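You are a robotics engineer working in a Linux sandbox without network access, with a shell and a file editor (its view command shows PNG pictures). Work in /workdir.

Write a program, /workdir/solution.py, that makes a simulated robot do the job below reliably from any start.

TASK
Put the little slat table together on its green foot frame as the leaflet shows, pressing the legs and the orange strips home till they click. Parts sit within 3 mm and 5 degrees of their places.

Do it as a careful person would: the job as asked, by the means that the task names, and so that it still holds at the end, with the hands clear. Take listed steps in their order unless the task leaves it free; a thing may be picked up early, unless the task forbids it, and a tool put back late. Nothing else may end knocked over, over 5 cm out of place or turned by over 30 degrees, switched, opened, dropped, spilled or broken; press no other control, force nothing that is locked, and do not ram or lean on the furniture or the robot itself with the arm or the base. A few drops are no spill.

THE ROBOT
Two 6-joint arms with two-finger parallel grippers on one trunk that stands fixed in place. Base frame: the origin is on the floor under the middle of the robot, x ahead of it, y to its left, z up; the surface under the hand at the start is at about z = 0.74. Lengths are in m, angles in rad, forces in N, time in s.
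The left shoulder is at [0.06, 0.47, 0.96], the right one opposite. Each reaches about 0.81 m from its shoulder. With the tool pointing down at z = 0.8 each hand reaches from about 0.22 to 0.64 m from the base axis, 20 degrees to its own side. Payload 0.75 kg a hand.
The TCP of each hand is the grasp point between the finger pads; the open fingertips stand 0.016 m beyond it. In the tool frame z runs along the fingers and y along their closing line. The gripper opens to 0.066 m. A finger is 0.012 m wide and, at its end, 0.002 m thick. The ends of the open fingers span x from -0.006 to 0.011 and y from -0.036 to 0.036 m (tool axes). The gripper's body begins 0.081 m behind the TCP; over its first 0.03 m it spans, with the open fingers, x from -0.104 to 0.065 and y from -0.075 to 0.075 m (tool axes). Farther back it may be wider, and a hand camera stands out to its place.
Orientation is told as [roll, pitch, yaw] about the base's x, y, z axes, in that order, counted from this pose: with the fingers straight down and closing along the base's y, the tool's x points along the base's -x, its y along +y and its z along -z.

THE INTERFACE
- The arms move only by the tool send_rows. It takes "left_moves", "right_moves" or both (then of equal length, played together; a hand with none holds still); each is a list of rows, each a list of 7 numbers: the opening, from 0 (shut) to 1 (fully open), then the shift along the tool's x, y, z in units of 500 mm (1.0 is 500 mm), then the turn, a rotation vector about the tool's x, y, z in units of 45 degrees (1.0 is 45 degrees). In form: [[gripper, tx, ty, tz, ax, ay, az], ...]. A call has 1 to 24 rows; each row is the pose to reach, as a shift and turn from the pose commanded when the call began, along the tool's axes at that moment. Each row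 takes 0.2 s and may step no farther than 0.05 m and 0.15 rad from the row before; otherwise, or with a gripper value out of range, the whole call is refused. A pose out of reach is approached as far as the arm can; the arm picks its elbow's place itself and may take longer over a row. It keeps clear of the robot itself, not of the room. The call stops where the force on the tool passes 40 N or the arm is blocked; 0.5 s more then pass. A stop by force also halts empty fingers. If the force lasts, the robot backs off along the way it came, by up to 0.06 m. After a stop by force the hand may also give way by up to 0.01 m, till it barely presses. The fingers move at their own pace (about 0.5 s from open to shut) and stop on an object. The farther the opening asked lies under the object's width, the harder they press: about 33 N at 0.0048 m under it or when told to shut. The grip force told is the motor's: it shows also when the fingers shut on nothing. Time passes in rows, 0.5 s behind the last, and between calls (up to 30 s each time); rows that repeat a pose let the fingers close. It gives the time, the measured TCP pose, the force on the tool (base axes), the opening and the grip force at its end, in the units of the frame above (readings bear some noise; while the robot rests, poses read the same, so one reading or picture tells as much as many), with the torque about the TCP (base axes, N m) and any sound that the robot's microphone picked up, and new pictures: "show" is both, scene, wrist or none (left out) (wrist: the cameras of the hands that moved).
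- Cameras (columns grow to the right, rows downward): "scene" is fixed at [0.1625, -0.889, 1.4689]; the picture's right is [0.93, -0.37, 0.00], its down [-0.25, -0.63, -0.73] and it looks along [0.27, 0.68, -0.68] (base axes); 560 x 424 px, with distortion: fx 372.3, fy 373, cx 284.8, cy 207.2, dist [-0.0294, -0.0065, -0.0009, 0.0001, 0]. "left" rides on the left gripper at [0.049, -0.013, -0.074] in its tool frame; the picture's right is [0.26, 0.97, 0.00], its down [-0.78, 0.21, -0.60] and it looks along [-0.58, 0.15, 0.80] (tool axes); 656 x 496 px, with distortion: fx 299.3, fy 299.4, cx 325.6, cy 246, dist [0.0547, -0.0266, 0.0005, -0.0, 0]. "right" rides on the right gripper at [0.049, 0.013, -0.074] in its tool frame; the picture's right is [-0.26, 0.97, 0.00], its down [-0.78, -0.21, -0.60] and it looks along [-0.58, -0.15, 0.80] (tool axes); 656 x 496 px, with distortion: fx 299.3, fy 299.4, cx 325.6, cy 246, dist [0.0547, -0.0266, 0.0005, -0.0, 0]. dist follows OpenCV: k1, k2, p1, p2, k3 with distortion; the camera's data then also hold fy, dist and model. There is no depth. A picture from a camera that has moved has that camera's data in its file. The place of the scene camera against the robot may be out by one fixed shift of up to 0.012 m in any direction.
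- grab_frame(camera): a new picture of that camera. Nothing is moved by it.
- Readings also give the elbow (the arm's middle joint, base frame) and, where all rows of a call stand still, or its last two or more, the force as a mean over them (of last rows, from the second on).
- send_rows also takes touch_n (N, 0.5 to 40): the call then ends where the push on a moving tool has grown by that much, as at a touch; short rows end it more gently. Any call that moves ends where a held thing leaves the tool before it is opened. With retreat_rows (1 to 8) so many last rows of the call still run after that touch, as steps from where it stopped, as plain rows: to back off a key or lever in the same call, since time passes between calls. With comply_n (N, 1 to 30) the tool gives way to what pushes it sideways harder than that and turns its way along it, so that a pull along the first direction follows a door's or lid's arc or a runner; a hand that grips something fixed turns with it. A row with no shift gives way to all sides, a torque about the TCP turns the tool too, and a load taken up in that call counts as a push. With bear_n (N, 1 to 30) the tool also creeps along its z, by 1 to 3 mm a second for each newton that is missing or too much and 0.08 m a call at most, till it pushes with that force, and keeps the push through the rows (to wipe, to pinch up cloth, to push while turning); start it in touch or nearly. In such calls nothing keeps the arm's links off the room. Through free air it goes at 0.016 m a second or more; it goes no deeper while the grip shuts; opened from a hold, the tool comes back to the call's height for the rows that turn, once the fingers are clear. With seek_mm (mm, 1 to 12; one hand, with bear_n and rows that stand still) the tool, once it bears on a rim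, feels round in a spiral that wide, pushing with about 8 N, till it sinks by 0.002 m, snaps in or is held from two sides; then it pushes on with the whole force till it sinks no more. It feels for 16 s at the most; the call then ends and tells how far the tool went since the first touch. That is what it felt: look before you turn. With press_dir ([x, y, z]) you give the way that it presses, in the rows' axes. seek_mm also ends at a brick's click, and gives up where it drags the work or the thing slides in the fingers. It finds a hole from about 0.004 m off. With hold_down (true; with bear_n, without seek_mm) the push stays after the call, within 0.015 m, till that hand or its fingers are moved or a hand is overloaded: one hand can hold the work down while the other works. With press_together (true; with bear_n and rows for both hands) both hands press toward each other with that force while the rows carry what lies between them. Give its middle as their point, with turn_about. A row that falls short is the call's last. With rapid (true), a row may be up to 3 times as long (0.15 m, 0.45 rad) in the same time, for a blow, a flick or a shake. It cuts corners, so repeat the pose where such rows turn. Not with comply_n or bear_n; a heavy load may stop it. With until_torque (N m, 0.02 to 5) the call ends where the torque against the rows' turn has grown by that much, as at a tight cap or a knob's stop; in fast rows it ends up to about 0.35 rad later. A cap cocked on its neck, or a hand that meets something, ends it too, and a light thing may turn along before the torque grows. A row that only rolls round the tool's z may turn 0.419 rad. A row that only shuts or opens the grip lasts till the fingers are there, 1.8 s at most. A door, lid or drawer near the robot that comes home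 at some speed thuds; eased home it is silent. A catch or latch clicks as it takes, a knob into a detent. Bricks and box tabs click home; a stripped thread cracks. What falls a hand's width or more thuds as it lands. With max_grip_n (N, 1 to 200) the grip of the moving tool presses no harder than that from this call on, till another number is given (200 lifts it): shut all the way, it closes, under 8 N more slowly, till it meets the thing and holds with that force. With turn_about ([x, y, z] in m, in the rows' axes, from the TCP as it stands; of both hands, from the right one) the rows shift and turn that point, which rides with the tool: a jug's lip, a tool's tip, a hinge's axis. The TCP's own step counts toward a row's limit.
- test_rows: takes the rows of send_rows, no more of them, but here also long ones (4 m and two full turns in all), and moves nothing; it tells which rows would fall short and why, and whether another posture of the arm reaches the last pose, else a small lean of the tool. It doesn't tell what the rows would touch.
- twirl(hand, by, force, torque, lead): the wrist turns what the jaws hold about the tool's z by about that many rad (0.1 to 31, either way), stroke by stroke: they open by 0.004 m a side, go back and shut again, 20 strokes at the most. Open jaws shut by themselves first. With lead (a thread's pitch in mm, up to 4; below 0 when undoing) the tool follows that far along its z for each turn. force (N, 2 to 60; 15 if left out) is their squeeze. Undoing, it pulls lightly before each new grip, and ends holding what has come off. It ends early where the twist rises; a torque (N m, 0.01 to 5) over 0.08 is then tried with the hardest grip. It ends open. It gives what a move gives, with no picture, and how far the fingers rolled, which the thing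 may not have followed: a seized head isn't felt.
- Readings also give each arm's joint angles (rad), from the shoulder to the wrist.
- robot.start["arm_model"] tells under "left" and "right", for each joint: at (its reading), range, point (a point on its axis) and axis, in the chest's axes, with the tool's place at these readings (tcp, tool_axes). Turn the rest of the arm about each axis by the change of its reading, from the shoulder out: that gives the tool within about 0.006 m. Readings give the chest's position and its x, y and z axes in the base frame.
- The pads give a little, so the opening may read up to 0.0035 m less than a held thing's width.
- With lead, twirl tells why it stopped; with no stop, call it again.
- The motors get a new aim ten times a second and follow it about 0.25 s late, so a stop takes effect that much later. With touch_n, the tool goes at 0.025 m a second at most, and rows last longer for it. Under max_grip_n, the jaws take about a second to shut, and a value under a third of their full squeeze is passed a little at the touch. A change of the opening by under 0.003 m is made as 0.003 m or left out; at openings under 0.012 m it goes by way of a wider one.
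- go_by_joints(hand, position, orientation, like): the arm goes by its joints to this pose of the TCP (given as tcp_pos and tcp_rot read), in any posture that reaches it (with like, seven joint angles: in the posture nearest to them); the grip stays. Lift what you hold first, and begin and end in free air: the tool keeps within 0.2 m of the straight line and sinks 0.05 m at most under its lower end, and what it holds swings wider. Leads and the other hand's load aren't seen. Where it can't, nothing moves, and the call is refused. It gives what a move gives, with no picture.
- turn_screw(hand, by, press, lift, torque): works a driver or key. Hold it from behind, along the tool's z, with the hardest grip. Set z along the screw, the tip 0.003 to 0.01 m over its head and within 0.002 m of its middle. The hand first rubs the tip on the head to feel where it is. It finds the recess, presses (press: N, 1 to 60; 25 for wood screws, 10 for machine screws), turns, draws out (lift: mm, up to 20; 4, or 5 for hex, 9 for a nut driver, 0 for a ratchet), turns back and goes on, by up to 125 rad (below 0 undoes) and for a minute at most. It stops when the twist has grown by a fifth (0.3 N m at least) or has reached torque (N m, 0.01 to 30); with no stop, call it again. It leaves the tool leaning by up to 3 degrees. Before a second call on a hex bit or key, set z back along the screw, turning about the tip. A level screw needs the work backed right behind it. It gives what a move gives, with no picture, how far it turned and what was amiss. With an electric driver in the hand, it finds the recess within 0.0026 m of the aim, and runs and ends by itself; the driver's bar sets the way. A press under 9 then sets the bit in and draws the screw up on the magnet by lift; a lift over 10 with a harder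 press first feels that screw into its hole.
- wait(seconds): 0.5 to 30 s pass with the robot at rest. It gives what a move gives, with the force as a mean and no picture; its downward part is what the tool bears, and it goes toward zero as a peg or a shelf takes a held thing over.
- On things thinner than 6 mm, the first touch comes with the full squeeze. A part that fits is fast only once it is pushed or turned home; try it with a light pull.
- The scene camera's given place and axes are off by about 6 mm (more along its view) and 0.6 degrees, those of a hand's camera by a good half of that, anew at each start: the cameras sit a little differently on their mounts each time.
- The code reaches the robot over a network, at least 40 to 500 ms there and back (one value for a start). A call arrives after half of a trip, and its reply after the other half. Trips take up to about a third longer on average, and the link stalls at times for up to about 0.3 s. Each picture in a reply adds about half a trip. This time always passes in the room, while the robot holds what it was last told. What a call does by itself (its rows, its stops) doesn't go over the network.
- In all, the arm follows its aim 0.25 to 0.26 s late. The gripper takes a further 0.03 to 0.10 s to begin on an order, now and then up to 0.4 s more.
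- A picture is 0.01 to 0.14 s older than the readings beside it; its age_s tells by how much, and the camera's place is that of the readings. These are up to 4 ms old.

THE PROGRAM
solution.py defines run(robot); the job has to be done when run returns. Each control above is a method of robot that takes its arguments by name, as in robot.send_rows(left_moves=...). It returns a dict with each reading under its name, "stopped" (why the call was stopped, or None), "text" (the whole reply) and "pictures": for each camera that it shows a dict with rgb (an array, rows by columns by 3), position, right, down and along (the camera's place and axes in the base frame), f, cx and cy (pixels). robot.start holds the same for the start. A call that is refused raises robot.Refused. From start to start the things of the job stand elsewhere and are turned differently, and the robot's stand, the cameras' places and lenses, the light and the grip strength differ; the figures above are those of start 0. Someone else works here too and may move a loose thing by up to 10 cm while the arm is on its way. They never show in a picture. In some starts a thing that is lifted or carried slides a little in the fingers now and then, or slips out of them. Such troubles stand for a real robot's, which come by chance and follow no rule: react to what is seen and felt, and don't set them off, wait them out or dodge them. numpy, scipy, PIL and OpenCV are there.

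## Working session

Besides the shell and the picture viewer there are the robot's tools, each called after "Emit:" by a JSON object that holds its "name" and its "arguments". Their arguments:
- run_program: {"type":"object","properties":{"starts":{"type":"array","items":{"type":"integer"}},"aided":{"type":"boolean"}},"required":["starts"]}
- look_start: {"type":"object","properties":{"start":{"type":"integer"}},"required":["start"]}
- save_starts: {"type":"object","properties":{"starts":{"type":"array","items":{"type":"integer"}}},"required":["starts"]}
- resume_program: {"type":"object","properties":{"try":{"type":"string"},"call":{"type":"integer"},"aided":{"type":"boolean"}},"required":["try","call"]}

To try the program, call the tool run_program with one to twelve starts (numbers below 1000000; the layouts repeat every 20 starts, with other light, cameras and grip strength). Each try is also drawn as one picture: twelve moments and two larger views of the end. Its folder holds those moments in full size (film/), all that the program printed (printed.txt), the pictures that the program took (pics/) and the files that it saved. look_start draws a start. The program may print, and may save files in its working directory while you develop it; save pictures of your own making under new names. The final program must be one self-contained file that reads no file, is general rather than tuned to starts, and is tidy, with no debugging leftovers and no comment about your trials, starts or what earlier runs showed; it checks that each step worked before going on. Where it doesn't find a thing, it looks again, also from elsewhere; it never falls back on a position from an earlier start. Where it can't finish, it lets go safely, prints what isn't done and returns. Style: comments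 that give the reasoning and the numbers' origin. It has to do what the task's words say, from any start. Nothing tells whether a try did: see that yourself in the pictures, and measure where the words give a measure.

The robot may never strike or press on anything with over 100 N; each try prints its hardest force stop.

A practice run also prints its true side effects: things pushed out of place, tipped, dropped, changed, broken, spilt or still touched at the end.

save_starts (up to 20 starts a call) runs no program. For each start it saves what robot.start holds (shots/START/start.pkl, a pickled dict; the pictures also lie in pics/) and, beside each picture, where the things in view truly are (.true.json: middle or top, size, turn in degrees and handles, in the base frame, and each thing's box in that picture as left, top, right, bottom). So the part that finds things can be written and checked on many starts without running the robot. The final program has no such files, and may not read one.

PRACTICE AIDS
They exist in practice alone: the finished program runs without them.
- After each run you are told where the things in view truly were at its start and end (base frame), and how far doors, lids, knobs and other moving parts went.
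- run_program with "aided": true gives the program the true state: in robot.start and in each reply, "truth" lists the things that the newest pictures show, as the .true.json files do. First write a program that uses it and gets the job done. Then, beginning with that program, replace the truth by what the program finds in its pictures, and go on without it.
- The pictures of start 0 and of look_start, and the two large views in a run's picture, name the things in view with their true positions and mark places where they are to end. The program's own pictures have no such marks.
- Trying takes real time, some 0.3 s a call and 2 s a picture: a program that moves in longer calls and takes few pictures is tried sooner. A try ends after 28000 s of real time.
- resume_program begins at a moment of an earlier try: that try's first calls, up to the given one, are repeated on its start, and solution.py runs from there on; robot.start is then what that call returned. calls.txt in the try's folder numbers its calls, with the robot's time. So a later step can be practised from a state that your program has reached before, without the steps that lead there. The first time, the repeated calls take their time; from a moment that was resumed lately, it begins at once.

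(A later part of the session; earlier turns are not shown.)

```bash
cd /workdir; cat dev/p/e_arm.py
```

```text
# ---------------------------------------------------------------- the arms
# Link lengths and joint ranges are those of the robot's arm model; the ranges keep a little spare.

UPPER_ARM = np.array([0.05955, 0, 0.3])
FOREARM, HAND = 0.3, 0.1997
JOINT_LOW = np.array([-2.6, -1.5, 0.36, -2.6, 0.25, -2.98])
JOINT_HIGH = np.array([2.6, 1.17, 2.75, 2.6, 2.12, 2.98])
OPENING = 0.066
FINGERS_DOWN = np.diag([-1.0, 1.0, -1.0])

# Measured by moving each joint to and fro in small steps, and by pressing on the table:
PLAY = np.array([5.5, 13.5, 8, 3.5, 2.5, 6.5]) * 1e-3  # half the band in which friction holds a joint, rad
SAG = np.array([0, 18, 7, 0, 1.5, 0]) * 1e-3           # middle of that band (reading less command), rad
SCATTER = np.array([1.3, 2.5, 2.5]) * 1e-3             # how unevenly the three big joints step, rad
STIFFNESS = np.array([150, 270, 200, 40, 60, 8.0])     # N m per rad

# How well a pose is to be met (m and rad, along the goal's axes).
ROUGHLY = np.array([3 * MM, 2 * MM, 3 * MM, 0.02, 0.02, 0.015])
CLOSELY = np.array([2 * MM, 1 * MM, 0.7 * MM, 0.008, 0.006, 0.008])

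# The finger's outline as the hand's camera sees it: x, y (outward from its pad) and z in the tool
# frame, mm. Each edge is start, end and the direction out of the finger.
FINGER_EDGES = np.array([[[7.0, 0, 16.2], [0.0, 0, 16.2], [0, 0, 1]],
                         [[-2.1, 0.2, 14.4], [-16.4, 4.1, -25.4], [-1, 0, 0]],
                         [[8.7, 3.4, 14.0], [15.3, 17.0, -18.2], [1, 1, 0.5]]]) * MM
FINGER_BODIES = [np.array(corners) * MM for corners in (
    [[8.3, 0, 16.2], [8.3, 2.5, 16.2], [-1.5, 0, 16.2], [-1.5, 2.5, 16.2],
     [21, 7, -45], [21, 29, -45], [-27, 7, -55], [-27, 30, -55]],
    [[x, y, z] for x, z in ((17, -27), (26, -38), (29, -46), (29, -56), (10, -56)) for y in (5.5, 27)],
    [[x, y, z] for x in (-30, 25) for y in (6, 30) for z in (-50, -80)])]
PAD = np.array([3.4, 0, 16.2]) * MM  # middle of the fingertips' end, tool frame


def forward(shoulder, q):
    upper = about_z(q[0]) @ about_y(q[1])
    fore = upper @ about_y(q[2])
    tool = fore @ about_z(q[3]) @ about_y(q[4]) @ about_z(q[5])
    return pose(tool, shoulder + upper @ UPPER_ARM + FOREARM * fore[:, 2] + HAND * tool[:, 2])


def backward(shoulder, tools):
    """Joint angles (elbow up) for one tool pose or an array of them. Beyond reach, the elbow's
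    angle runs on below its range."""
    wrist = tools[..., :3, 3] - HAND * tools[..., :3, 2] - shoulder
    x, y, z = np.moveaxis(wrist, -1, 0)
    upper, crank = np.linalg.norm(UPPER_ARM), np.arctan2(UPPER_ARM[0], UPPER_ARM[2])
    cosine = (x * x + y * y + z * z - upper ** 2 - FOREARM ** 2) / (2 * upper * FOREARM)
    bend = np.arccos(np.clip(cosine, -1, 1))
    turn = np.arctan2(y, x)
    lean = np.arctan2(np.hypot(x, y), z) - np.arctan2(FOREARM * np.sin(bend), upper + FOREARM * np.cos(bend)) - crank
    slope = lean + bend + crank
    fore = Rotation.from_euler("ZY", np.stack([turn, slope], -1).reshape(-1, 2)).as_matrix()
    hand = np.swapaxes(fore.reshape(tools.shape[:-2] + (3, 3)), -1, -2) @ tools[..., :3, :3]
    return np.stack([turn, lean, bend + crank - np.maximum(cosine - 1, 0), np.arctan2(hand[..., 1, 2], hand[..., 0, 2]),
                     np.arccos(np.clip(hand[..., 2, 2], -1, 1)), np.arctan2(hand[..., 2, 1], -hand[..., 2, 0])], -1)


def jacobian(function, q):
    here = function(q)
    return np.stack([gap(here, function(q + 1e-6 * unit)) / 1e-6 for unit in np.eye(len(q))], 1)


def tool_at(position, yaw=0.0, tilt=0.0):
    """Fingers down and closing across the heading `yaw`, then swung forward by `tilt`."""
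    return pose(about_z(yaw) @ about_y(-tilt) @ FINGERS_DOWN, position)


def between(a, b, share):
    step = gap(a, b) * share
    return pose(twist(step)[:3, :3] @ a[:3, :3], a[:3, 3] + step[:3])


class Arm:
    """One arm with its camera. Poses given to it and by it are true ones, unless they are called aims."""

    def __init__(self, robot, side):
        self.robot, self.side = robot, side
        self.sign = 1 if side == "left" else -1
        self.shoulder = np.array([0.06, 0.47 * self.sign, 0.96])
        # What the readings get wrong: six joint zeros, a twist of the tool, the shoulder's place.
        self.errors = np.zeros(15)
        # The hand's camera in the tool frame, from the robot's data sheet till the fingers tell better.
        s = self.sign
        axes = np.array([[0.2562 * s, 0.9666, 0], [-0.7758, 0.2056 * s, -0.5966], [-0.5767, 0.1528 * s, 0.8025]])
        self.eye = pose(Rotation.from_matrix(axes.T).as_matrix(), (0.0487, -0.0128 * s, -0.0738))
        self.sag, self.band = SAG.copy(), PLAY.copy()
        self.opening = OPENING
        self.read(robot.start)
        self.aim, self.aim_known = forward(self.shoulder, self.q - self.sag), False

    # -- what the arm knows of itself

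    def read(self, reply):
        """The joint angles and the TCP are read with separate noise, so both are merged."""
        def reading(name):
            return np.array(reply[f"{self.side}_{name}"])

        self.reply = reply
        q = reading("joint angles")[[0, 1, 3, 4, 5, 6]] * [-self.sign, 1, 1, -self.sign, 1, -self.sign]
        tcp = pose(Rotation.from_euler("xyz", reading("tcp_rot")).as_matrix() @ FINGERS_DOWN, reading("tcp_pos"))
        weights = np.array([3.5] * 3 + [1] * 3)  # noise: 0.16 mm and 0.55 mrad, against 0.55 mrad a joint
        slopes = jacobian(lambda a: forward(self.shoulder, a), q) * weights[:, None]
        miss = gap(forward(self.shoulder, q), tcp) * weights
        self.q = q + np.linalg.solve(slopes.T @ slopes + np.eye(6), slopes.T @ miss)
        self.width = float(reading("gripper_width"))
        self.force = np.array(reply.get(f"{self.side}_mean force", reading("ft_force")))

    def tool(self, q=None, errors=None):
        q, errors = self.q if q is None else q, self.errors if errors is None else errors
        return forward(self.shoulder + errors[12:], q + errors[:6]) @ twist(errors[6:12])

    def joints_for(self, tools):
        return backward(self.shoulder + self.errors[12:], tools @ inverse(twist(self.errors[6:12]))) - self.errors[:6]

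    def spare(self, tools):
        """How far, in rad, the tightest joint is from the end of its range."""
        q = self.joints_for(tools)
        return np.minimum(q - JOINT_LOW, JOINT_HIGH - q).min(-1)

    # -- seeing

    def picture(self):
        reply = self.robot.grab_frame(camera=self.side)
        self.read({**self.reply, **reply})
        picture = Picture(reply["pictures"][self.side])
        picture.arm, picture.q, picture.width = self, self.q, self.width
        return self.mask(picture)

    def mask(self, picture):
        picture.covered[:] = 0
        for body, side in itertools.product(FINGER_BODIES, (-1, 1)):
            picture.cover(carry(inverse(self.eye), (body + [0, picture.width / 2, 0]) * [1, side, 1]))
        return picture

    def camera(self, picture):
        return self.tool(picture.q) @ self.eye

    def viewpoint(self, point, yaw, tilt, distance, ahead=20 * DEG):
        """The tool pose that shows the point `ahead` of the fingers' direction. Up to about
        24 degrees the picture is free of the fingers."""
        seen = self.eye[:3, 3] * [1, 0, 1] + distance * np.array([-np.sin(ahead), 0, np.cos(ahead)])
        return tool_at(point, yaw, tilt) @ at(*-seen)

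    def bearing(self, point):
        return np.arctan2(point[1] - self.shoulder[1], point[0] - self.shoulder[0])

    def find_eye(self, pictures):
        """The camera sits some millimetres off its stated place; the fingers' outline shows where."""
        columns = [[], [], []]
        for (start, end, out), side in itertools.product(FINGER_EDGES, (-1, 1)):
            points = np.linspace(start, end, 10 if start[2] == end[2] else 30) + [0, pictures[0].width / 2, 0]
            for column, item in zip(columns, (points, (end - start) * 20, out / MM)):
                column.append(np.broadcast_to(item, points.shape) * [1, side, 1])
        edges = [np.vstack(column) for column in columns]
        edges += [np.full(len(edges[0]), "finger"), np.ones(len(edges[0]))]
        fits = []
        for picture in pictures:
            picture.covered[:] = 0
            fits.append(fit_edges(picture, lambda eye: edges, inverse(self.eye), [4 * MM] * 3 + [0.006] * 3, 40))
        good = sorted((fit for fit in fits if fit.share() > 0.6), key=Fit.share)[-3:]
        if not good:
            raise Trouble(f"the {self.side} camera does not show its fingers clearly")
        self.eye = self.eye @ twist(np.median([untwist(inverse(fit.pose @ self.eye)) for fit in good], axis=0))
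        for picture in pictures:
            self.mask(picture)

    # -- moving

    def play(self, aims, **options):
        """Sends aims as rows. Returns why the robot stopped, if it did."""
        for first in range(0, len(aims), 24):
            batch = aims[first:first + 24]
            scale = np.array([0.5] * 3 + [np.pi / 4] * 3)
            rows = [[self.opening / OPENING, *map(float, untwist(inverse(self.aim) @ aim) / scale)] for aim in batch]
            self.read(self.robot.send_rows(**{f"{self.side}_moves": rows}, show="none", **options))
            self.aim = batch[-1]
            if self.reply["stopped"] or "out of reach" in self.reply["text"]:
                # The robot has put its aim about where the tool is, without telling exactly where.
                self.aim, self.aim_known = forward(self.shoulder, self.q), False
                return self.reply["stopped"] or "out of reach"
        return None

    def learn_aim(self):
        """Makes the robot's aim known again by giving it outright. Only for free air."""
        turn = Rotation.from_matrix(self.aim[:3, :3] @ FINGERS_DOWN).as_euler("xyz")
        self.read(self.robot.go_by_joints(hand=self.side, position=self.aim[:3, 3].tolist(), orientation=turn.tolist(),
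                                          like=list(self.reply[f"{self.side}_joint angles"])))
        self.aim_known = not self.reply["stopped"]

    def command(self, goals, pace, **options):
        """Goes through joint commands in rows of at most `pace` m and 0.13 rad."""
        previous, aims = backward(self.shoulder, self.aim), []
        for goal in goals:
            fine = [forward(self.shoulder, q) for q in np.linspace(previous, goal, 9)]
            size = np.array([untwist(inverse(a) @ b) for a, b in zip(fine, fine[1:])]) * 8
            count = int(np.ceil(max(np.linalg.norm(size[:, :3], axis=1).max() / pace,
                                    np.linalg.norm(size[:, 3:], axis=1).max() / 0.13, 1)))
            aims += [forward(self.shoulder, q) for q in np.linspace(previous, goal, count + 1)[1:]]
            previous = goal
        return self.play(aims, **options)

    def drive(self, waypoints, pace=0.03, free=True):
        """Goes through joint angles, as they will read. Each command leads by the band of friction on
        the side toward which the joint moves. A move through free air teaches band and sag."""
        ways = np.tanh(np.diff([self.q, *waypoints], axis=0) / 0.0015)
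        stop = self.command(waypoints - self.sag + self.band * ways, pace)
        log("  drive", self.side, len(waypoints), self.q, (self.q - backward(self.shoulder, self.aim)) * 1000, ways[-1], fine=2)
        if stop:
            raise Trouble(f"the {self.side} arm stopped: {stop}")
        if free:
            error = np.clip(self.q - waypoints[-1], -0.012, 0.012) * np.abs(ways[-1]) * [1, 1, 1, 0.5, 0.5, 0.7]
            self.sag += 0.35 * error
            self.band = np.clip(self.band - 0.2 * error * ways[-1], 0.4 * PLAY, 2 * PLAY)

    def push(self, point, force, start):
        """Presses straight down at a point of the tool's frame, from the joint angles `start`. Aiming
        deeper would not do: the soft joints would push as much sideways. So each joint's command
        leads by just the torque that this force takes of it."""
        torques = -force * jacobian(lambda q: self.tool(q) @ at(*point), start)[2]
        lead = torques / STIFFNESS
        return self.command([start - self.sag + lead + self.band * np.tanh(lead / 0.01)], 0.012)

    def line(self, start, goal, pace=0.03):
        size = gap(start, goal)
        count = int(np.ceil(max(np.linalg.norm(size[:3]) / (0.95 * pace), np.linalg.norm(size[3:]) / 0.12, 1)))
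        tools = np.array([between(start, goal, k / count) for k in range(1, count + 1)])
        # High up and far out the arm cannot hold the tool upright: it is drawn in toward the shoulder.
        for tool in tools:
            inward = (self.shoulder - tool[:3, 3]) * [1, 1, 0]
            for _ in range(40):
                if self.joints_for(tool)[2] > JOINT_LOW[2] - 0.02:
                    break
                tool[:3, 3] += 2 * MM * inward / np.linalg.norm(inward)
        return list(self.joints_for(tools))

    def glide(self, *goals, pace=0.03, free=True):
        """Straight lines through the goals."""
        stations = [self.tool(), *goals]
        self.drive([q for a, b in zip(stations, goals) for q in self.line(a, b, pace)], pace, free)

    def travel(self, goal, height):
        """Up to `height`, across by the joints, and down to the goal."""
        def raised(tool):
            return at(z=max(0, height - tool[2, 3])) @ tool

        if not self.aim_known:
            self.glide(raised(self.tool()))
            self.learn_aim()
        up = self.line(self.tool(), raised(self.tool()))
        down = self.line(goal, raised(goal))[::-1] + [self.joints_for(goal)]
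        across = []
        for share in (0.25, 0.5, 0.75):
            middle = self.tool(up[-1] + share * (down[0] - up[-1]))
            across.append(self.line(middle, raised(middle))[-1])
        far = np.abs(down[0] - up[-1]).max() > 0.3
        self.drive(up + across * int(far) + down)

    def grip(self, opening, **options):
        self.opening = float(np.clip(opening, 0, OPENING))
        self.play([self.aim], **options)

    def miss(self, goal, held=np.eye(4)):
        """How far the goal lies from the frame `held` (given in the tool's), along the goal's axes."""
        return np.kron(np.eye(2), goal[:3, :3].T) @ gap(self.tool() @ held, goal)

    def nudge(self, goal, held, tolerance, free=True):
        """One small step toward the goal. The big joints step unevenly, so each is left held by its
        friction unless moving it promises to do better than the wrist alone can."""
        slopes = np.kron(np.eye(2), goal[:3, :3].T) @ jacobian(lambda q: self.tool(q) @ held, self.q) / tolerance[:, None]
        miss = self.miss(goal, held) / tolerance
        choices = []
        for big in itertools.product((False, True), repeat=3):
            moving = np.array(big + (True,) * 3)
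            step = np.zeros(6)
            step[moving] = np.linalg.lstsq(slopes[:, moving], miss, rcond=None)[0]
            spread = ((slopes[:, :3] * SCATTER * big) ** 2).sum()
            choices.append((((miss - slopes @ step) ** 2).sum() + spread, moving, step))
        _, moving, step = min(choices, key=lambda choice: choice[0])
        wanted = self.q + step
        self.drive([wanted], 0.01, free)
        log("  nudge", moving[:3] * 1, "step", step * 1000, "err", (self.q - wanted) * 1000, "miss", self.miss(goal, held) * 1000, fine=1)

    def settle(self, goal, tolerance, held=np.eye(4), tries=8):
        """Nudges till the miss is within the tolerance (m and rad, along the goal's axes)."""
        for _ in range(tries):
            if (np.abs(self.miss(goal, held)) < tolerance).all():
                return True
            self.nudge(goal, held, tolerance)
        return bool((np.abs(self.miss(goal, held)) < tolerance).all())


def calibrate(arms, sightings):
    """Adjusts the arms' errors and the things' places to sightings (arm, picture, fit, thing).
    The things lie level at known heights. Returns how far off each sighting is, in standard deviations."""
    pictures = list(dict.fromkeys(picture for _, picture, _, _ in sightings))
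    things = list(dict.fromkeys(thing for *_, thing in sightings))
    # Unknowns and their spreads. Joint zeros are off by a few degrees, the tool and the shoulder by
    # millimetres, each picture has a small error of its own, and a thing may be anywhere.
    spreads = ([(arm, [0.015] * 3 + [0.04] * 3 + [1.5 * MM] * 3 + [0.004] * 3 + [8 * MM, 3 * MM, 2 * MM]) for arm in arms]
               + [(picture, [0.3 * MM] * 3 + [0.002] * 3) for picture in pictures] + [(thing, [1.0] * 3) for thing in things])
    ends = np.cumsum([len(spread) for _, spread in spreads])
    columns = {key: slice(end - len(spread), end) for (key, spread), end in zip(spreads, ends)}
    prior = np.concatenate([spread for _, spread in spreads]) ** -2
    floor = np.diag([0.3 * MM, 0.3 * MM, 1 * MM, 0.02, 0.006, 0.002]) ** 2  # what the models' errors leave of a fit

    slopes, roots = np.zeros((len(sightings), 6, ends[-1])), []
    for slope, (arm, picture, fit, thing) in zip(slopes, sightings):
        inward = np.kron(np.eye(2), thing.place[:3, :3].T)
        slope[:, columns[arm]] = inward @ jacobian(lambda errors: arm.tool(picture.q, errors) @ arm.eye @ fit.pose, arm.errors)
        slope[:, columns[picture]] = slope[:, columns[arm]][:, 6:12]
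        slope[:, columns[thing]] = -np.eye(6)[:, [0, 1, 5]]
        roots.append(np.linalg.cholesky(np.linalg.inv(np.linalg.inv(fit.information + np.eye(6)) + floor)).T)
    slopes, trust = roots @ slopes, np.ones(len(sightings))
    for _ in range(6):
        misses = np.array([root @ untwist(inverse(thing.place) @ arm.camera(picture) @ fit.pose)
                           for root, (arm, picture, fit, thing) in zip(roots, sightings)])
        weighted, pull = (slopes * trust[:, None, None]).reshape(-1, ends[-1]), np.zeros(ends[-1])
        pull[:15 * len(arms)] = np.concatenate([arm.errors for arm in arms])
        step = -np.linalg.solve(weighted.T @ slopes.reshape(-1, ends[-1]) + np.diag(prior), weighted.T @ misses.ravel() + prior * pull)
        for arm in arms:
            arm.errors = arm.errors + step[columns[arm]]
        for thing in things:
            x, y, yaw = step[columns[thing]]
            thing.place = thing.place @ at(x, y, 0, yaw)
        off = np.linalg.norm(misses + slopes @ step, axis=1)
        trust = 1 / (1 + (off / 3) ** 2)
    return off
```

```bash
cd /workdir; cat dev/p/f_plan.py
```

```text
# ---------------------------------------------------------------- holds and places

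def lattice(*ranges):
    return np.array(list(itertools.product(*(np.linspace(a, b, 2 + int((b - a) / 20)) for a, b in ranges)))) * MM


# The hand behind its fingers, in the tool frame (mm): slider, the housing opposite the camera, camera, wrist.
HAND_POINTS = np.vstack([lattice((-25, 25), (-75, 75), (-100, -81)), lattice((-104, -20), (-30, 30), (-113, -95)),
                         lattice((25, 70), (-30, 30), (-98, -60)), lattice((-35, 35), (-35, 35), (-240, -130))[::2]])
FINGER_POINTS = np.vstack([np.linspace(FINGER_BODIES[0][:4], FINGER_BODIES[0][4:], 9).reshape(-1, 3), FINGER_BODIES[1]])
# The slab that carries the arms overhangs the table's near edge.
PLATFORM_EDGE = 0.175
PLATFORM = [Box(at(PLATFORM_EDGE - 0.2), (0.4, 1.22, 0.84))]
# The room that the finished table takes up.
FINISHED = [Box(at(), (0.240, 0.204, RAIL_SEAT + RAIL_BODY + SLAT_BODY + 0.012))]


def holds(places, tilts, depth):
    """Tool poses in a part's frame, each with a cost. `places` are the fingertips' (x, z, cost); with
    `depth`, z is that of the fingertips' lowest corner. The camera sees best with little tilt."""
    return [(tool_at((x, 0, z + depth * abs(np.sin(tilt * DEG))), 0, tilt * DEG) @ at(*-PAD), cost + (tilt / 30) ** 2)
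            for x, z, cost in places for tilt in tilts]


@dataclass(frozen=True, eq=False)
class Kind:
    name: str
    model: list
    cue: object
    level: float   # of its underside, where it is laid out
    width: float   # between the fingers
    holds: list
    entry: float = 0.0  # how far above its seat it can first touch
    turns: tuple = (0, np.pi)  # about z, that leave it looking the same


# Long parts are held toward the camera's end, so that this end is in the picture (it shows 54 mm
# behind the TCP). The fingertips stay 1.5 to 3 mm above the underside. A leg is held at half height.
TILTS, TIP = range(-10, 36, 5), 4.9 * MM
SLAT_HOLDS = holds([(-0.068, 1.5 * MM, 0), (-0.056, 1.5 * MM, 0.5)], TILTS, TIP)
FOOT = Kind("foot frame", FRAME, green, TABLE, 0.022, holds([(0, 2.5 * MM, 0), (-0.02, 2.5 * MM, 0.7), (-0.04, 2.5 * MM, 2)], TILTS, TIP))
LEGS = Kind("leg", LEG, None, TABLE + 0.006, 0.016, holds([(0, 0.048, 0), (0, 0.058, 0.4)], range(0, 41, 5), 0), SOCKET_TOP - LEG_SEAT, tuple(np.arange(0, 360, 15) * DEG))
RAILS = Kind("rail", RAIL, green, TABLE, 0.022, holds([(-0.050, 3 * MM, 0), (-0.034, 3 * MM, 0.5)], TILTS, TIP), SPIGOT)
STRIPS = Kind("strip", STRIP, warm, TABLE, 0.018, holds([(-0.060, 3 * MM, 0), (-0.050, 3 * MM, 0.5)], TILTS, TIP), PEG - SLAT_BODY)
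PALE_SLATS = Kind("pale slat", slat("pale"), warm, REST_TOP, 0.030, SLAT_HOLDS, PEG)
DARK_SLATS = Kind("dark slat", slat("brown"), brown, REST_TOP, 0.030, SLAT_HOLDS, PEG)
LEG_HOLDER = Kind("leg holder", HOLDER, warm, TABLE, 0.055, [])

# The leaflet's steps in their order: what goes where, in the foot frame's frame.
STEPS = [(LEGS, [at(x, y, LEG_SEAT) for x in (-BAR_X, BAR_X) for y in (-SOCKET_Y, SOCKET_Y)]),
         (RAILS, [at(x, 0, RAIL_SEAT, np.pi / 2) for x in (-BAR_X, BAR_X)]),
         (DARK_SLATS, [at(0, y, RAIL_SEAT + RAIL_BODY) for y in PEGS[[0, -1]]]),
         (PALE_SLATS, [at(0, y, RAIL_SEAT + RAIL_BODY) for y in PEGS[1:-1]]),
         (STRIPS, [at(x, 0, RAIL_SEAT + RAIL_BODY + SLAT_BODY, np.pi / 2) for x in (-BAR_X, BAR_X)])]
MARGIN = 7 * MM  # between an open finger and the part


@dataclass(eq=False)
class Thing:
    kind: Kind
    place: np.ndarray = None

    def shapes(self):
        return moved(self.kind.model, self.place)


def others(things, but):
    return [shape for thing in things if thing not in but for shape in thing.shapes()]


def tools_for(kind, places):
    """Tool poses that hold the part at the places, by [place, hold, turn]."""
    return (np.reshape(places, (-1, 1, 1, 4, 4)) @ np.array([at(yaw=turn) for turn in kind.turns])
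            @ np.array([hold for hold, _ in kind.holds])[:, None])


def reach_costs(arm, tools):
    """Nothing with the joints well within their ranges, also 4 cm higher up; infinite beyond them."""
    spare = np.minimum(arm.spare(tools), arm.spare(at(z=0.04) @ tools) + 0.04)
    twisted = (arm.joints_for(tools)[..., 5] / 2.5) ** 2
    return np.where(spare > 0.05, 3 * np.exp(-np.maximum(spare, 0) / 0.12), np.inf) + twisted


def with_room(costs, kind, tools, obstacles):
    """Adds nothing where the open hand is well clear of the obstacles, and infinity where it is not clear."""
    costs, possible = costs.copy(), np.isfinite(costs)
    if possible.any():
        finger, tools = FINGER_POINTS + [0, kind.width / 2 + MARGIN, 0], tools[possible]
        for points, least in ((np.vstack([finger, finger * [1, -1, 1]]), 2 * MM), (HAND_POINTS, 10 * MM)):
            room = clearance(points @ np.swapaxes(tools[:, :3, :3], 1, 2) + tools[:, None, :3, 3], obstacles) - least
            costs[possible] += np.where(room > 0, 2 * np.exp(-np.maximum(room, 0) / least), np.inf)
    return costs


def hold_costs(arm, kind, place, obstacles):
    """The cost of each hold and turn on a part at this place."""
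    tools = tools_for(kind, place)[0]
    return with_room(reach_costs(arm, tools), kind, tools, [*PLATFORM, *obstacles])


def carry_costs(kind, pick_costs, place_costs):
    """The cost of each hold, with the part turned the best way at either end."""
    return pick_costs.min(-1) + place_costs.min(-1) + [cost for _, cost in kind.holds]


def rim(model, spacing=0.012):
    """Points round the model's boxes."""
    points = []
    for box in model:
        if isinstance(box, Box):
            corners = np.array([[-1, -1, 0], [1, -1, 0], [1, 1, 0], [-1, 1, 0], [-1, -1, 0]]) * box.size / 2
            for a, b in zip(corners, corners[1:]):
                points.append(carry(box.place, np.linspace(a, b, 2 + int(np.linalg.norm(b - a) / spacing))))
    return np.vstack(points)


def spread_out(points, places):
    return points @ np.swapaxes(places[:, :3, :3], 1, 2) + places[:, None, :3, 3]


class Ground:
    """The part of the table that is known to be there and free of strange things: what the kit's
    parts enclose as they are laid out, and 15 mm more."""

    def __init__(self, things):
        self.sides = ConvexHull(rim(others(things, []))[:, :2]).equations

    def bears(self, points):
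        return (points[..., :2] @ self.sides[:, :2].T + self.sides[:, 2] < 15 * MM).all((-1, -2))


def choose_site(arms, frame, things, ground):
    """Where to build the table. Both arms must reach every seat, and each part has to be taken from
    beside the growing table. Returns the foot frame's place, and the rails and strips in its way."""
    right, left = arms
    bars = [thing for thing in things if thing.kind in (RAILS, STRIPS)]
    sites = np.array([at(x, y, TABLE, yaw * DEG) for x in np.arange(0.32, 0.50, 0.012)
                      for y in np.arange(-0.17, 0.09, 0.012) for yaw in range(90, 181, 10)])
    sites = sites[ground.bears(spread_out(rim(FRAME, 1), sites))]
    edge = spread_out(rim(FINISHED), sites)
    sites = sites[clearance(edge, footprint([*PLATFORM, *others(things, bars)])) > 12 * MM]
    loads = []  # for each rail, slat and strip: the costs of taking it, and by site those of seating it
    for kind, seats in STEPS[1:]:
        arm = right if kind in (RAILS, STRIPS) else left
        placing = np.max([reach_costs(arm, tools_for(kind, sites @ seat)).min(-1, keepdims=True) for seat in seats], axis=0)
        around = [thing for thing in things if thing.kind is not LEGS]
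        loads += [(thing, hold_costs(arm, kind, thing.place, others(around, [thing])), placing) for thing in things if thing.kind is kind]
    best = (np.inf, None, None)
    bounds = sum(placing.min((1, 2)) for *_, placing in loads)
    for k in np.argsort(bounds):
        total, in_way, table = bounds[k], [], moved(FINISHED, sites[k])
        for thing, picking, placing in loads:
            if total >= best[0]:
                break
            costs, room = picking + placing[k], clearance(rim(thing.shapes()), footprint(table))
            if room < 0.12:
                costs = with_room(costs, thing.kind, tools_for(thing.kind, thing.place)[0], table)
            cost = carry_costs(thing.kind, costs, np.zeros(1)).min() - placing[k].min()
            if cost == np.inf or room < 8 * MM:
                in_way.append(thing)
                cost = 8 if thing in bars else 20  # it has to be laid elsewhere first
            total += cost
        if total < best[0]:
            around = others(things, in_way)
            total += min(carry_costs(FOOT, hold_costs(arm, FOOT, frame.place, around), hold_costs(arm, FOOT, sites[k], around)).min()
                         for arm in arms)
            best = min(best, (total, sites[k], in_way), key=lambda choice: choice[0])
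    if best[1] is not None:
        log("site", len(sites), round(best[0], 1))
        return best[1:]
    raise Trouble("there is no room to build the table")
```

```bash
cd /workdir; cat dev/p/g_job.py dev/harness.py dev/x2.py
```

```text
# ---------------------------------------------------------------- the job

WORK_X, WORK_Y = (0.13, 0.78), (-0.72, 0.68)  # what the arms can reach of the table
CRUISE = 0.94                                  # a carried part clears the finished table by 2 cm or more
LOOSE = np.array([0.01] * 3 + [0.03] * 3)      # how far off a thing may be before its first fit
LYING = np.array([4 * MM, 4 * MM, 1.2 * MM, 0.006, 0.006, 0.03])  # and when it is known to lie level


class Job:
    def __init__(self, robot):
        self.robot = robot
        self.right, self.left = Arm(robot, "right"), Arm(robot, "left")
        self.arms = (self.right, self.left)
        self.frame = Thing(FOOT)
        self.things = []  # what still lies about
        self.built = []   # (kind, seat) of what has been put on the frame
        self.sightings = []

    # -- getting to know the arms and the table

    def park(self, arm):
        arm.travel(tool_at((0.30, 0.45 * arm.sign, 1.02)), CRUISE)

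    def survey(self, arm):
        """Pictures of the arm's side of the table, and of the middle, from 0.4 m above."""
        pictures = []
        for x, y, yaw, tilt in ((0.28, 0.46, -15, -10), (0.50, 0.40, 0, 5), (0.40, 0.24, 0, 0), (0.28, 0.18, -15, -10)):
            arm.travel(tool_at((x, y * arm.sign, 1.05), yaw * DEG * arm.sign, tilt * DEG), CRUISE)
            pictures.append(arm.picture())
        return pictures

    def sight(self, picture, thing, guess, reach):
        """Fits the thing, free in all six directions. Returns the sighting if it is a clear one."""
        model, guess = thing.kind.model, inverse(picture.arm.camera(picture)) @ guess
        if picture.shows(carry(guess, rim(model))).mean() < 0.5:
            return []
        fit = fit_model(picture, model, guess, LOOSE * reach / 12, reach)
        return [(picture.arm, picture, fit, thing)] if fit.share() > 0.45 and fit.found.sum() > 40 else []

    def sight_frame(self, picture):
        """Looks for the frame in the whole picture, and improves the calibration with it."""
        top = TopView([(picture, picture.arm.camera(picture))], WORK_X, (-0.4, 0.4), TABLE + 0.012)
        guess = at(z=TABLE) @ top.find(FRAME, green, 4 * DEG)[1]
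        if self.frame.place is not None and guess[:3, 0] @ self.frame.place[:3, 0] < 0:
            guess = guess @ at(yaw=np.pi)
        sighting = self.sight(picture, self.frame, guess, 20)
        if sighting:
            self.frame.place = guess if self.frame.place is None else self.frame.place
            self.sightings += sighting
            calibrate(self.arms, self.sightings)
        return bool(sighting)

    def view_frame(self, arm):
        """Pictures of the frame with the wrist in three different postures."""
        pictures, middle = [], self.frame.place[:3, 3]
        for yaw, tilt in ((-50, 0), (0, 25), (50, 0)):
            goals = [arm.viewpoint(middle, arm.bearing(middle) + yaw * DEG, (tilt + lean) * DEG, 0.31, 16 * DEG) for lean in (0, 10, 20, 30)]
            goals = [goal for goal in goals if arm.spare(goal) > 0.05]
            if goals:
                arm.travel(goals[0], 0.93)
                pictures.append(arm.picture())
                self.sight_frame(pictures[-1])
        return pictures

    def get_bearings(self):
        pictures = []
        for arm in self.arms:
            self.park(arm)
        for arm in self.arms:
            pictures += self.survey(arm)
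            arm.find_eye(pictures[-4:])
            any(self.sight_frame(picture) for picture in pictures[:-5:-1])
            pictures += self.view_frame(arm)
            self.park(arm)
        top = TopView([(picture, picture.arm.camera(picture)) for picture in pictures], WORK_X, WORK_Y, TABLE + 0.016)
        log("top", top=top)
        top.strike_out(self.frame.place, FRAME)
        for kind, count in ((RAILS, 2), (STRIPS, 2), (LEG_HOLDER, 1), (PALE_SLATS, 4), (DARK_SLATS, 2)):
            for _ in range(count + 3):
                score, place = top.find(kind.model, kind.cue)
                top.strike_out(place, kind.model)
                thing = Thing(kind, at(z=kind.level) @ place)
                sightings = [found for picture in pictures for found in self.sight(picture, thing, thing.place, 12)]
                log("found", kind.name, round(score, 2), place[:2, 3] * 1000, round(heading(place) / DEG), len(sightings))
                if sightings:
                    self.things.append(thing)
                    self.sightings += sightings
                if len(self.of_kind(kind)) == count:
                    break
        off = calibrate(self.arms, self.sightings)
        log("off", np.percentile(off, [50, 90, 100]), [arm.errors * 1000 for arm in self.arms])
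        holder, = self.of_kind(LEG_HOLDER)
        self.things += [Thing(LEGS, holder.place @ at(x, 0, LEGS.level - TABLE)) for x in (-0.075, -0.025, 0.025, 0.075)]
        self.ground = Ground([self.frame, *self.things])
        self.sightings = []

    def of_kind(self, kind):
        return [thing for thing in self.things if thing.kind is kind]

    def assembly(self):
        """What stands on the foot frame, with it, in its frame."""
        return FRAME + [shape for kind, seat in self.built for shape in moved(kind.model, seat)]

    def obstacles(self, but=()):
        """For the hand, the growing table is a solid block as soon as it has overhanging parts."""
        if self.frame in but:
            return others(self.things, but)
        table = FINISHED if any(kind is not LEGS for kind, _ in self.built) else self.assembly()
        return others(self.things, but) + moved(table, self.frame.place)

    # -- taking a part

    def look_at(self, picture, thing, reach, sigma=LYING):
        """Brings the thing's place up to date, if the picture shows it about where it should be."""
        camera = picture.arm.camera(picture)
        near = [other for other in self.things if other is not thing and np.linalg.norm(gap(other.place, thing.place)[:2]) < 0.12]
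        fit = fit_model(picture, thing.kind.model, inverse(camera) @ thing.place, sigma, reach, moved(others(near, []), inverse(thing.place)))
        log("look", thing.kind.name, len(fit.found), round(fit.share(), 2), untwist(inverse(thing.place) @ camera @ fit.pose) * 1000, pic=(picture, fit))
        if fit.share() > 0.4:
            thing.place = camera @ fit.pose
        return fit.share() > 0.4

    def take(self, arm, thing, hold, turn):
        """Picks the thing up. Returns its pose in the tool's frame, with its x away from the camera."""
        kind = thing.kind

        def goal(above):
            return at(z=above) @ thing.place @ at(yaw=turn) @ hold

        top = max(shape.place[2, 3] + (shape.size[2] if isinstance(shape, Box) else shape.height) for shape in solids(kind.model)[:1])
        clear = top - carry(hold, PAD)[2] + 0.012  # with the fingertips this much higher, they pass over it
        arm.opening = kind.width + 2 * MARGIN
        arm.travel(goal(max(clear + 0.01, 0.05)), CRUISE)
        if not self.look_at(arm.picture(), thing, 24):
            raise Trouble(f"the {kind.name} is not where it was")
        arm.glide(goal(clear))
        arm.settle(goal(clear), ROUGHLY)
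        arm.glide(goal(3 * MM), pace=0.012)
        arm.settle(goal(0), CLOSELY)
        picture = arm.picture()
        if not self.look_at(picture, thing, 8, LYING * [0.5, 0.5, 1, 1, 1, 0.5]):
            raise Trouble(f"the {kind.name} is not where it was")
        arm.settle(goal(0), CLOSELY * 1.5)
        arm.grip(0)
        log("gripped", arm.width, arm.miss(goal(0), np.eye(4)) * 1000)
        if abs(arm.width - kind.width + 1 * MM) > 3 * MM:
            raise Trouble(f"the fingers did not close on the {kind.name}")
        return self.squared(inverse(arm.tool()) @ thing.place @ at(yaw=turn))

    @staticmethod
    def squared(held):
        """The pads centre a part and turn it square to them; it keeps its place and pitch along them."""
        pitch = np.arctan2(held[0, 2], held[2, 2])
        return pose(about_y(pitch), held[:3, 3] * [1, 0, 1])

    def lift(self, arm, kind, held):
        """Straight up, except that a part under the platform's edge is first drawn out."""
        start = arm.tool()
        overlap = max(0, PLATFORM_EDGE + 0.015 - rim(moved(kind.model, start @ held))[:, 0].min()) if kind is not LEGS else 0
        arm.glide(at(z=0.03) @ start, pace=0.012)
        if overlap:
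            arm.glide(at(overlap, 0, 0.04) @ start)

    def look_in_hand(self, picture, kind, held, reach):
        pivot = at(*carry(inverse(held), PAD - [0, 0, 3 * MM]))
        sigma = [2 * MM, 0.4 * MM, 1.2 * MM, 0.01, 0.03, 0.01]
        fit = fit_model(picture, moved(kind.model, inverse(pivot)), inverse(picture.arm.eye) @ held @ pivot, sigma, reach)
        return fit, picture.arm.eye @ fit.pose @ inverse(pivot)

    def lay_down(self, arm, thing, held, place):
        kind = thing.kind
        arm.travel(at(z=0.03) @ place @ inverse(held), CRUISE)
        arm.glide(at(z=0.01) @ place @ inverse(held))
        arm.settle(at(z=0.006) @ place, ROUGHLY, held)
        arm.glide(at(z=-1 * MM) @ place @ inverse(held), pace=0.005, free=False)
        log("laid", arm.miss(place, held) * 1000)
        thing.place = levelled(arm.tool() @ held)
        thing.place[2, 3] = TABLE
        arm.grip(kind.width + 2 * MARGIN)
        arm.glide(at(z=0.05) @ arm.tool())

    def choose_hold(self, arm, thing, place, costs_there=None):
        kind, around = thing.kind, self.obstacles([thing])
        picking = hold_costs(arm, kind, thing.place, around)
        placing = hold_costs(arm, kind, place, around) if costs_there is None else costs_there
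        costs = carry_costs(kind, picking, placing)
        best = costs.argmin()
        return costs[best], kind.holds[best][0], kind.turns[picking[best].argmin()], kind.turns[placing[best].argmin()]

    def shift(self, thing, place, arms):
        arm, (cost, hold, turn, turn_there) = min(((arm, self.choose_hold(arm, thing, place)) for arm in arms), key=lambda choice: choice[1][0])
        log("shift", thing.kind.name, arm.side, cost, place[:2, 3] * 1000, heading(place) / DEG)
        held = self.take(arm, thing, hold, turn)
        self.lift(arm, thing.kind, held)
        self.lay_down(arm, thing, held, place @ at(yaw=turn_there))
        return arm

    # -- putting a part on the frame

    def measure(self, arm, kind, held, reach, sigma):
        """Sees the held part and the growing table in one picture, so that the arm's errors drop out."""
        picture = arm.picture()
        in_hand, held = self.look_in_hand(picture, kind, held, 8)
        camera, place = arm.camera(picture), self.frame.place
        fit = fit_model(picture, self.assembly(), inverse(camera) @ place, sigma, reach, moved(kind.model, inverse(place) @ arm.tool() @ held))
        log("measure", kind.name, len(in_hand.found), round(in_hand.share(), 2), len(fit.found), round(fit.share(), 2),
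            untwist(inverse(place) @ camera @ fit.pose) * 1000, pic=(picture, in_hand, fit))
        if in_hand.share() < 0.35:
            raise Trouble(f"the {kind.name} is not in the hand as it should be")
        if fit.share() < 0.3:
            raise Trouble("the table is not where it was")
        self.frame.place = camera @ fit.pose
        return held

    def put(self, arm, kind, held, seat):
        def goal(above, aside=0.0):
            return self.frame.place @ seat @ at(0, aside, above)

        self.frame.place = at(*self.frame.place[:2, 3], TABLE, heading(self.frame.place))
        # A long part would hide its own seat, so the first look is taken from beside it.
        aside = 0.0 if kind is LEGS else 0.022 * np.sign(-seat[:3, 1] @ seat[:3, 3])
        first = goal(kind.entry + 0.022, aside)
        arm.travel(first @ inverse(held), CRUISE)
        held = self.measure(arm, kind, held, 20, LYING)
        fine = np.array([0.7 * MM, 0.6 * MM, 1.2 * MM, 0.012, 0.007, 0.03 if kind is LEGS else 0.004])
        arm.glide(goal(kind.entry + 0.014) @ inverse(held), goal(kind.entry + 0.006) @ inverse(held), pace=0.012)
        arm.settle(goal(kind.entry + 4 * MM), 2 * fine, held)
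        held = self.measure(arm, kind, held, 6, LYING * [0.25, 0.25, 0.6, 0.6, 0.6, 0.15])
        arm.settle(goal(kind.entry + 3 * MM), fine, held)
        for depth in (0, 2.5 * MM, 5 * MM, 7 * MM):
            arm.nudge(goal(kind.entry - depth), held, fine, free=False)
        log("engaged", arm.miss(goal(0), held) * 1000, arm.force)
        return held


# ---- development harness (not part of the final program)
import pickle, os, time, traceback
np.set_printoptions(precision=3, formatter={'float': lambda v: '%.1f' % v}, suppress=True, linewidth=200)
REC = []; NPIC = [0]; OUT = globals().get('OUT', '.'); QUIET = [False]
def _overlay(pic, fits, sc=1.5):
    im = cv2.resize(np.clip(pic.rgb[:, :, ::-1], 0, 255).astype(np.uint8), None, fx=sc, fy=sc, interpolation=cv2.INTER_CUBIC)
    cv2.drawContours(im, cv2.findContours(cv2.resize(pic.covered, None, fx=sc, fy=sc, interpolation=cv2.INTER_NEAREST), cv2.RETR_LIST, cv2.CHAIN_APPROX_NONE)[0], -1, (255, 200, 0), 1)
    for f in fits:
        if f is None or len(f.points) == 0: continue
        for u, ok in zip(pic.project(carry(f.pose, f.points)), f.found):
            cv2.circle(im, tuple(np.round(((u + .5) * sc - .5) * 8).astype(int)), 9, (255, 0, 255) if ok else (0, 255, 255), -1, cv2.LINE_AA, 3)
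    return im
def log(*a, pic=None, top=None, fine=0):
    if fine == 2:
        with open(OUT + '/drive.pkl', 'ab') as f: pickle.dump(a, f)
        return
    tag = ''
    if pic is not None or top is not None:
        NPIC[0] += 1; tag = f'[{NPIC[0]:03d}]'; os.makedirs(OUT + '/dbg', exist_ok=True)
        im = _overlay(pic[0], pic[1:]) if pic is not None else cv2.resize(np.clip(top.rgb[::-1, ::-1, ::-1], 0, 255).astype(np.uint8), None, fx=2, fy=2)
        cv2.imwrite(f'{OUT}/dbg/{NPIC[0]:03d}.jpg', im)
        if pic is not None:
            P = pic[0]
            with open(f'{OUT}/dbg/{NPIC[0]:03d}.pkl', 'wb') as f: pickle.dump(dict(what=a[:2], call=max(i for i, r in enumerate(REC) if r and r[0] == 'grab_frame'), covered=np.packbits(P.covered), camera=P.arm.camera(P), eye=P.arm.eye, width=P.width, poses=[x.pose for x in pic[1:]]), f)
    with open(OUT + '/log.txt', 'a') as f: print(f'#{len(REC)}', *a, tag, file=f)
class Recorder:
    """Records all replies; the first ones may come from an earlier record."""
    def __init__(self, robot, earlier=None, upto=0):
        self.robot, self.earlier, self.upto = robot, earlier, upto
        self.start = earlier['start'] if earlier else robot.start
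        self.Refused = getattr(robot, 'Refused', Exception)
    def __getattr__(self, name):
        def call(**kw):
            if self.earlier and len(REC) < self.upto:
                n, k, r = self.earlier['calls'][len(REC)]
                assert n == name, (len(REC), n, name)
            else:
                r = getattr(self.robot, name)(**kw)
            REC.append((name, kw, r))
            if r.get('stopped'): log('STOPPED', r['stopped'][:200])
            snd = [l for l in r['text'].split('\n') if 'sound' in l.lower() or 'heard' in l.lower()]
            if snd: log('SOUND', snd)
            return r
        return call
class _P(pickle.Pickler):
    def persistent_id(self, o):
        if isinstance(o, Recorder) or o is ROBOT[0]: return '@robot'
        if isinstance(o, (type, Kind)) or callable(o):
            for k, v in globals().items():
                if v is o and k not in ('np', 'cv2'): return k
class _U(pickle.Unpickler):
    def persistent_load(self, k): return ROBOT[0] if k == '@robot' else globals()[k]
ROBOT = [0]
def checkpoint(job):
    os.makedirs(OUT + '/ck', exist_ok=True); log('CHECKPOINT')
    with open(f'{OUT}/ck/{len(REC)}.pkl', 'wb') as f: _P(f).dump(job)
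def restore(run, call):
    """the job as it was at that call of an earlier try"""
    with open(f'/workdir/runs/{run}/ck/{call}.pkl', 'rb') as f: job = _U(f).load()
    REC.extend([None] * call); return job
def dev_run(robot, body):
    ROBOT[0] = rec = Recorder(robot); t = time.time()
    try: body(rec)
    except BaseException:
        log(traceback.format_exc()); print(traceback.format_exc()[-400:])
    log('END', round(time.time() - t))
    pickle.dump({'start': rec.start, 'calls': REC}, open('rec.pkl', 'wb'))
def body(robot):
    job=restore('012_start112',52)
    for a in job.arms: a.band=PLAY.copy();a.sag=SAG.copy()
    arm=job.right;kind=LEGS
    seats=sorted(STEPS[0][1],key=lambda s:-np.linalg.norm((job.frame.place@s)[:2,3]-arm.shoulder[:2]))
    for seat in seats:
        thing,(cost,hold,turn,t2)=min(((t,job.choose_hold(arm,t,job.frame.place@seat)) for t in job.of_kind(kind)),key=lambda c:c[1][0])
        log('PICK',kind.name,cost)
        held=job.take(arm,thing,hold,turn);job.lift(arm,kind,held);job.things.remove(thing)
        st=seat@at(yaw=t2);held=job.put(arm,kind,held,st);g=job.frame.place@st
        arm.glide(g@at(z=.004)@inverse(held),pace=.004,free=False);log('down',arm.miss(g,held)*1000,arm.force)
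        arm.glide(g@inverse(held),pace=.004,free=False);log('down',arm.miss(g,held)*1000,arm.force)
        for f in (5,10,15,20,25):
            stop=arm.push(held[:3,3],f,arm.q if f==5 else q0);q0=arm.q if f==5 else q0;log('push',f,arm.miss(g,held)*1000,arm.force)
            if stop or 'click' in arm.reply['text']: break
        arm.drive([arm.q],free=False)
        job.measure(arm,kind,held,6,LYING)
        arm.grip(kind.width+2*MARGIN);arm.glide(at(z=.07)@arm.tool());job.built.append((kind,seat))
    checkpoint(job)
def run(robot): dev_run(robot, body)
```

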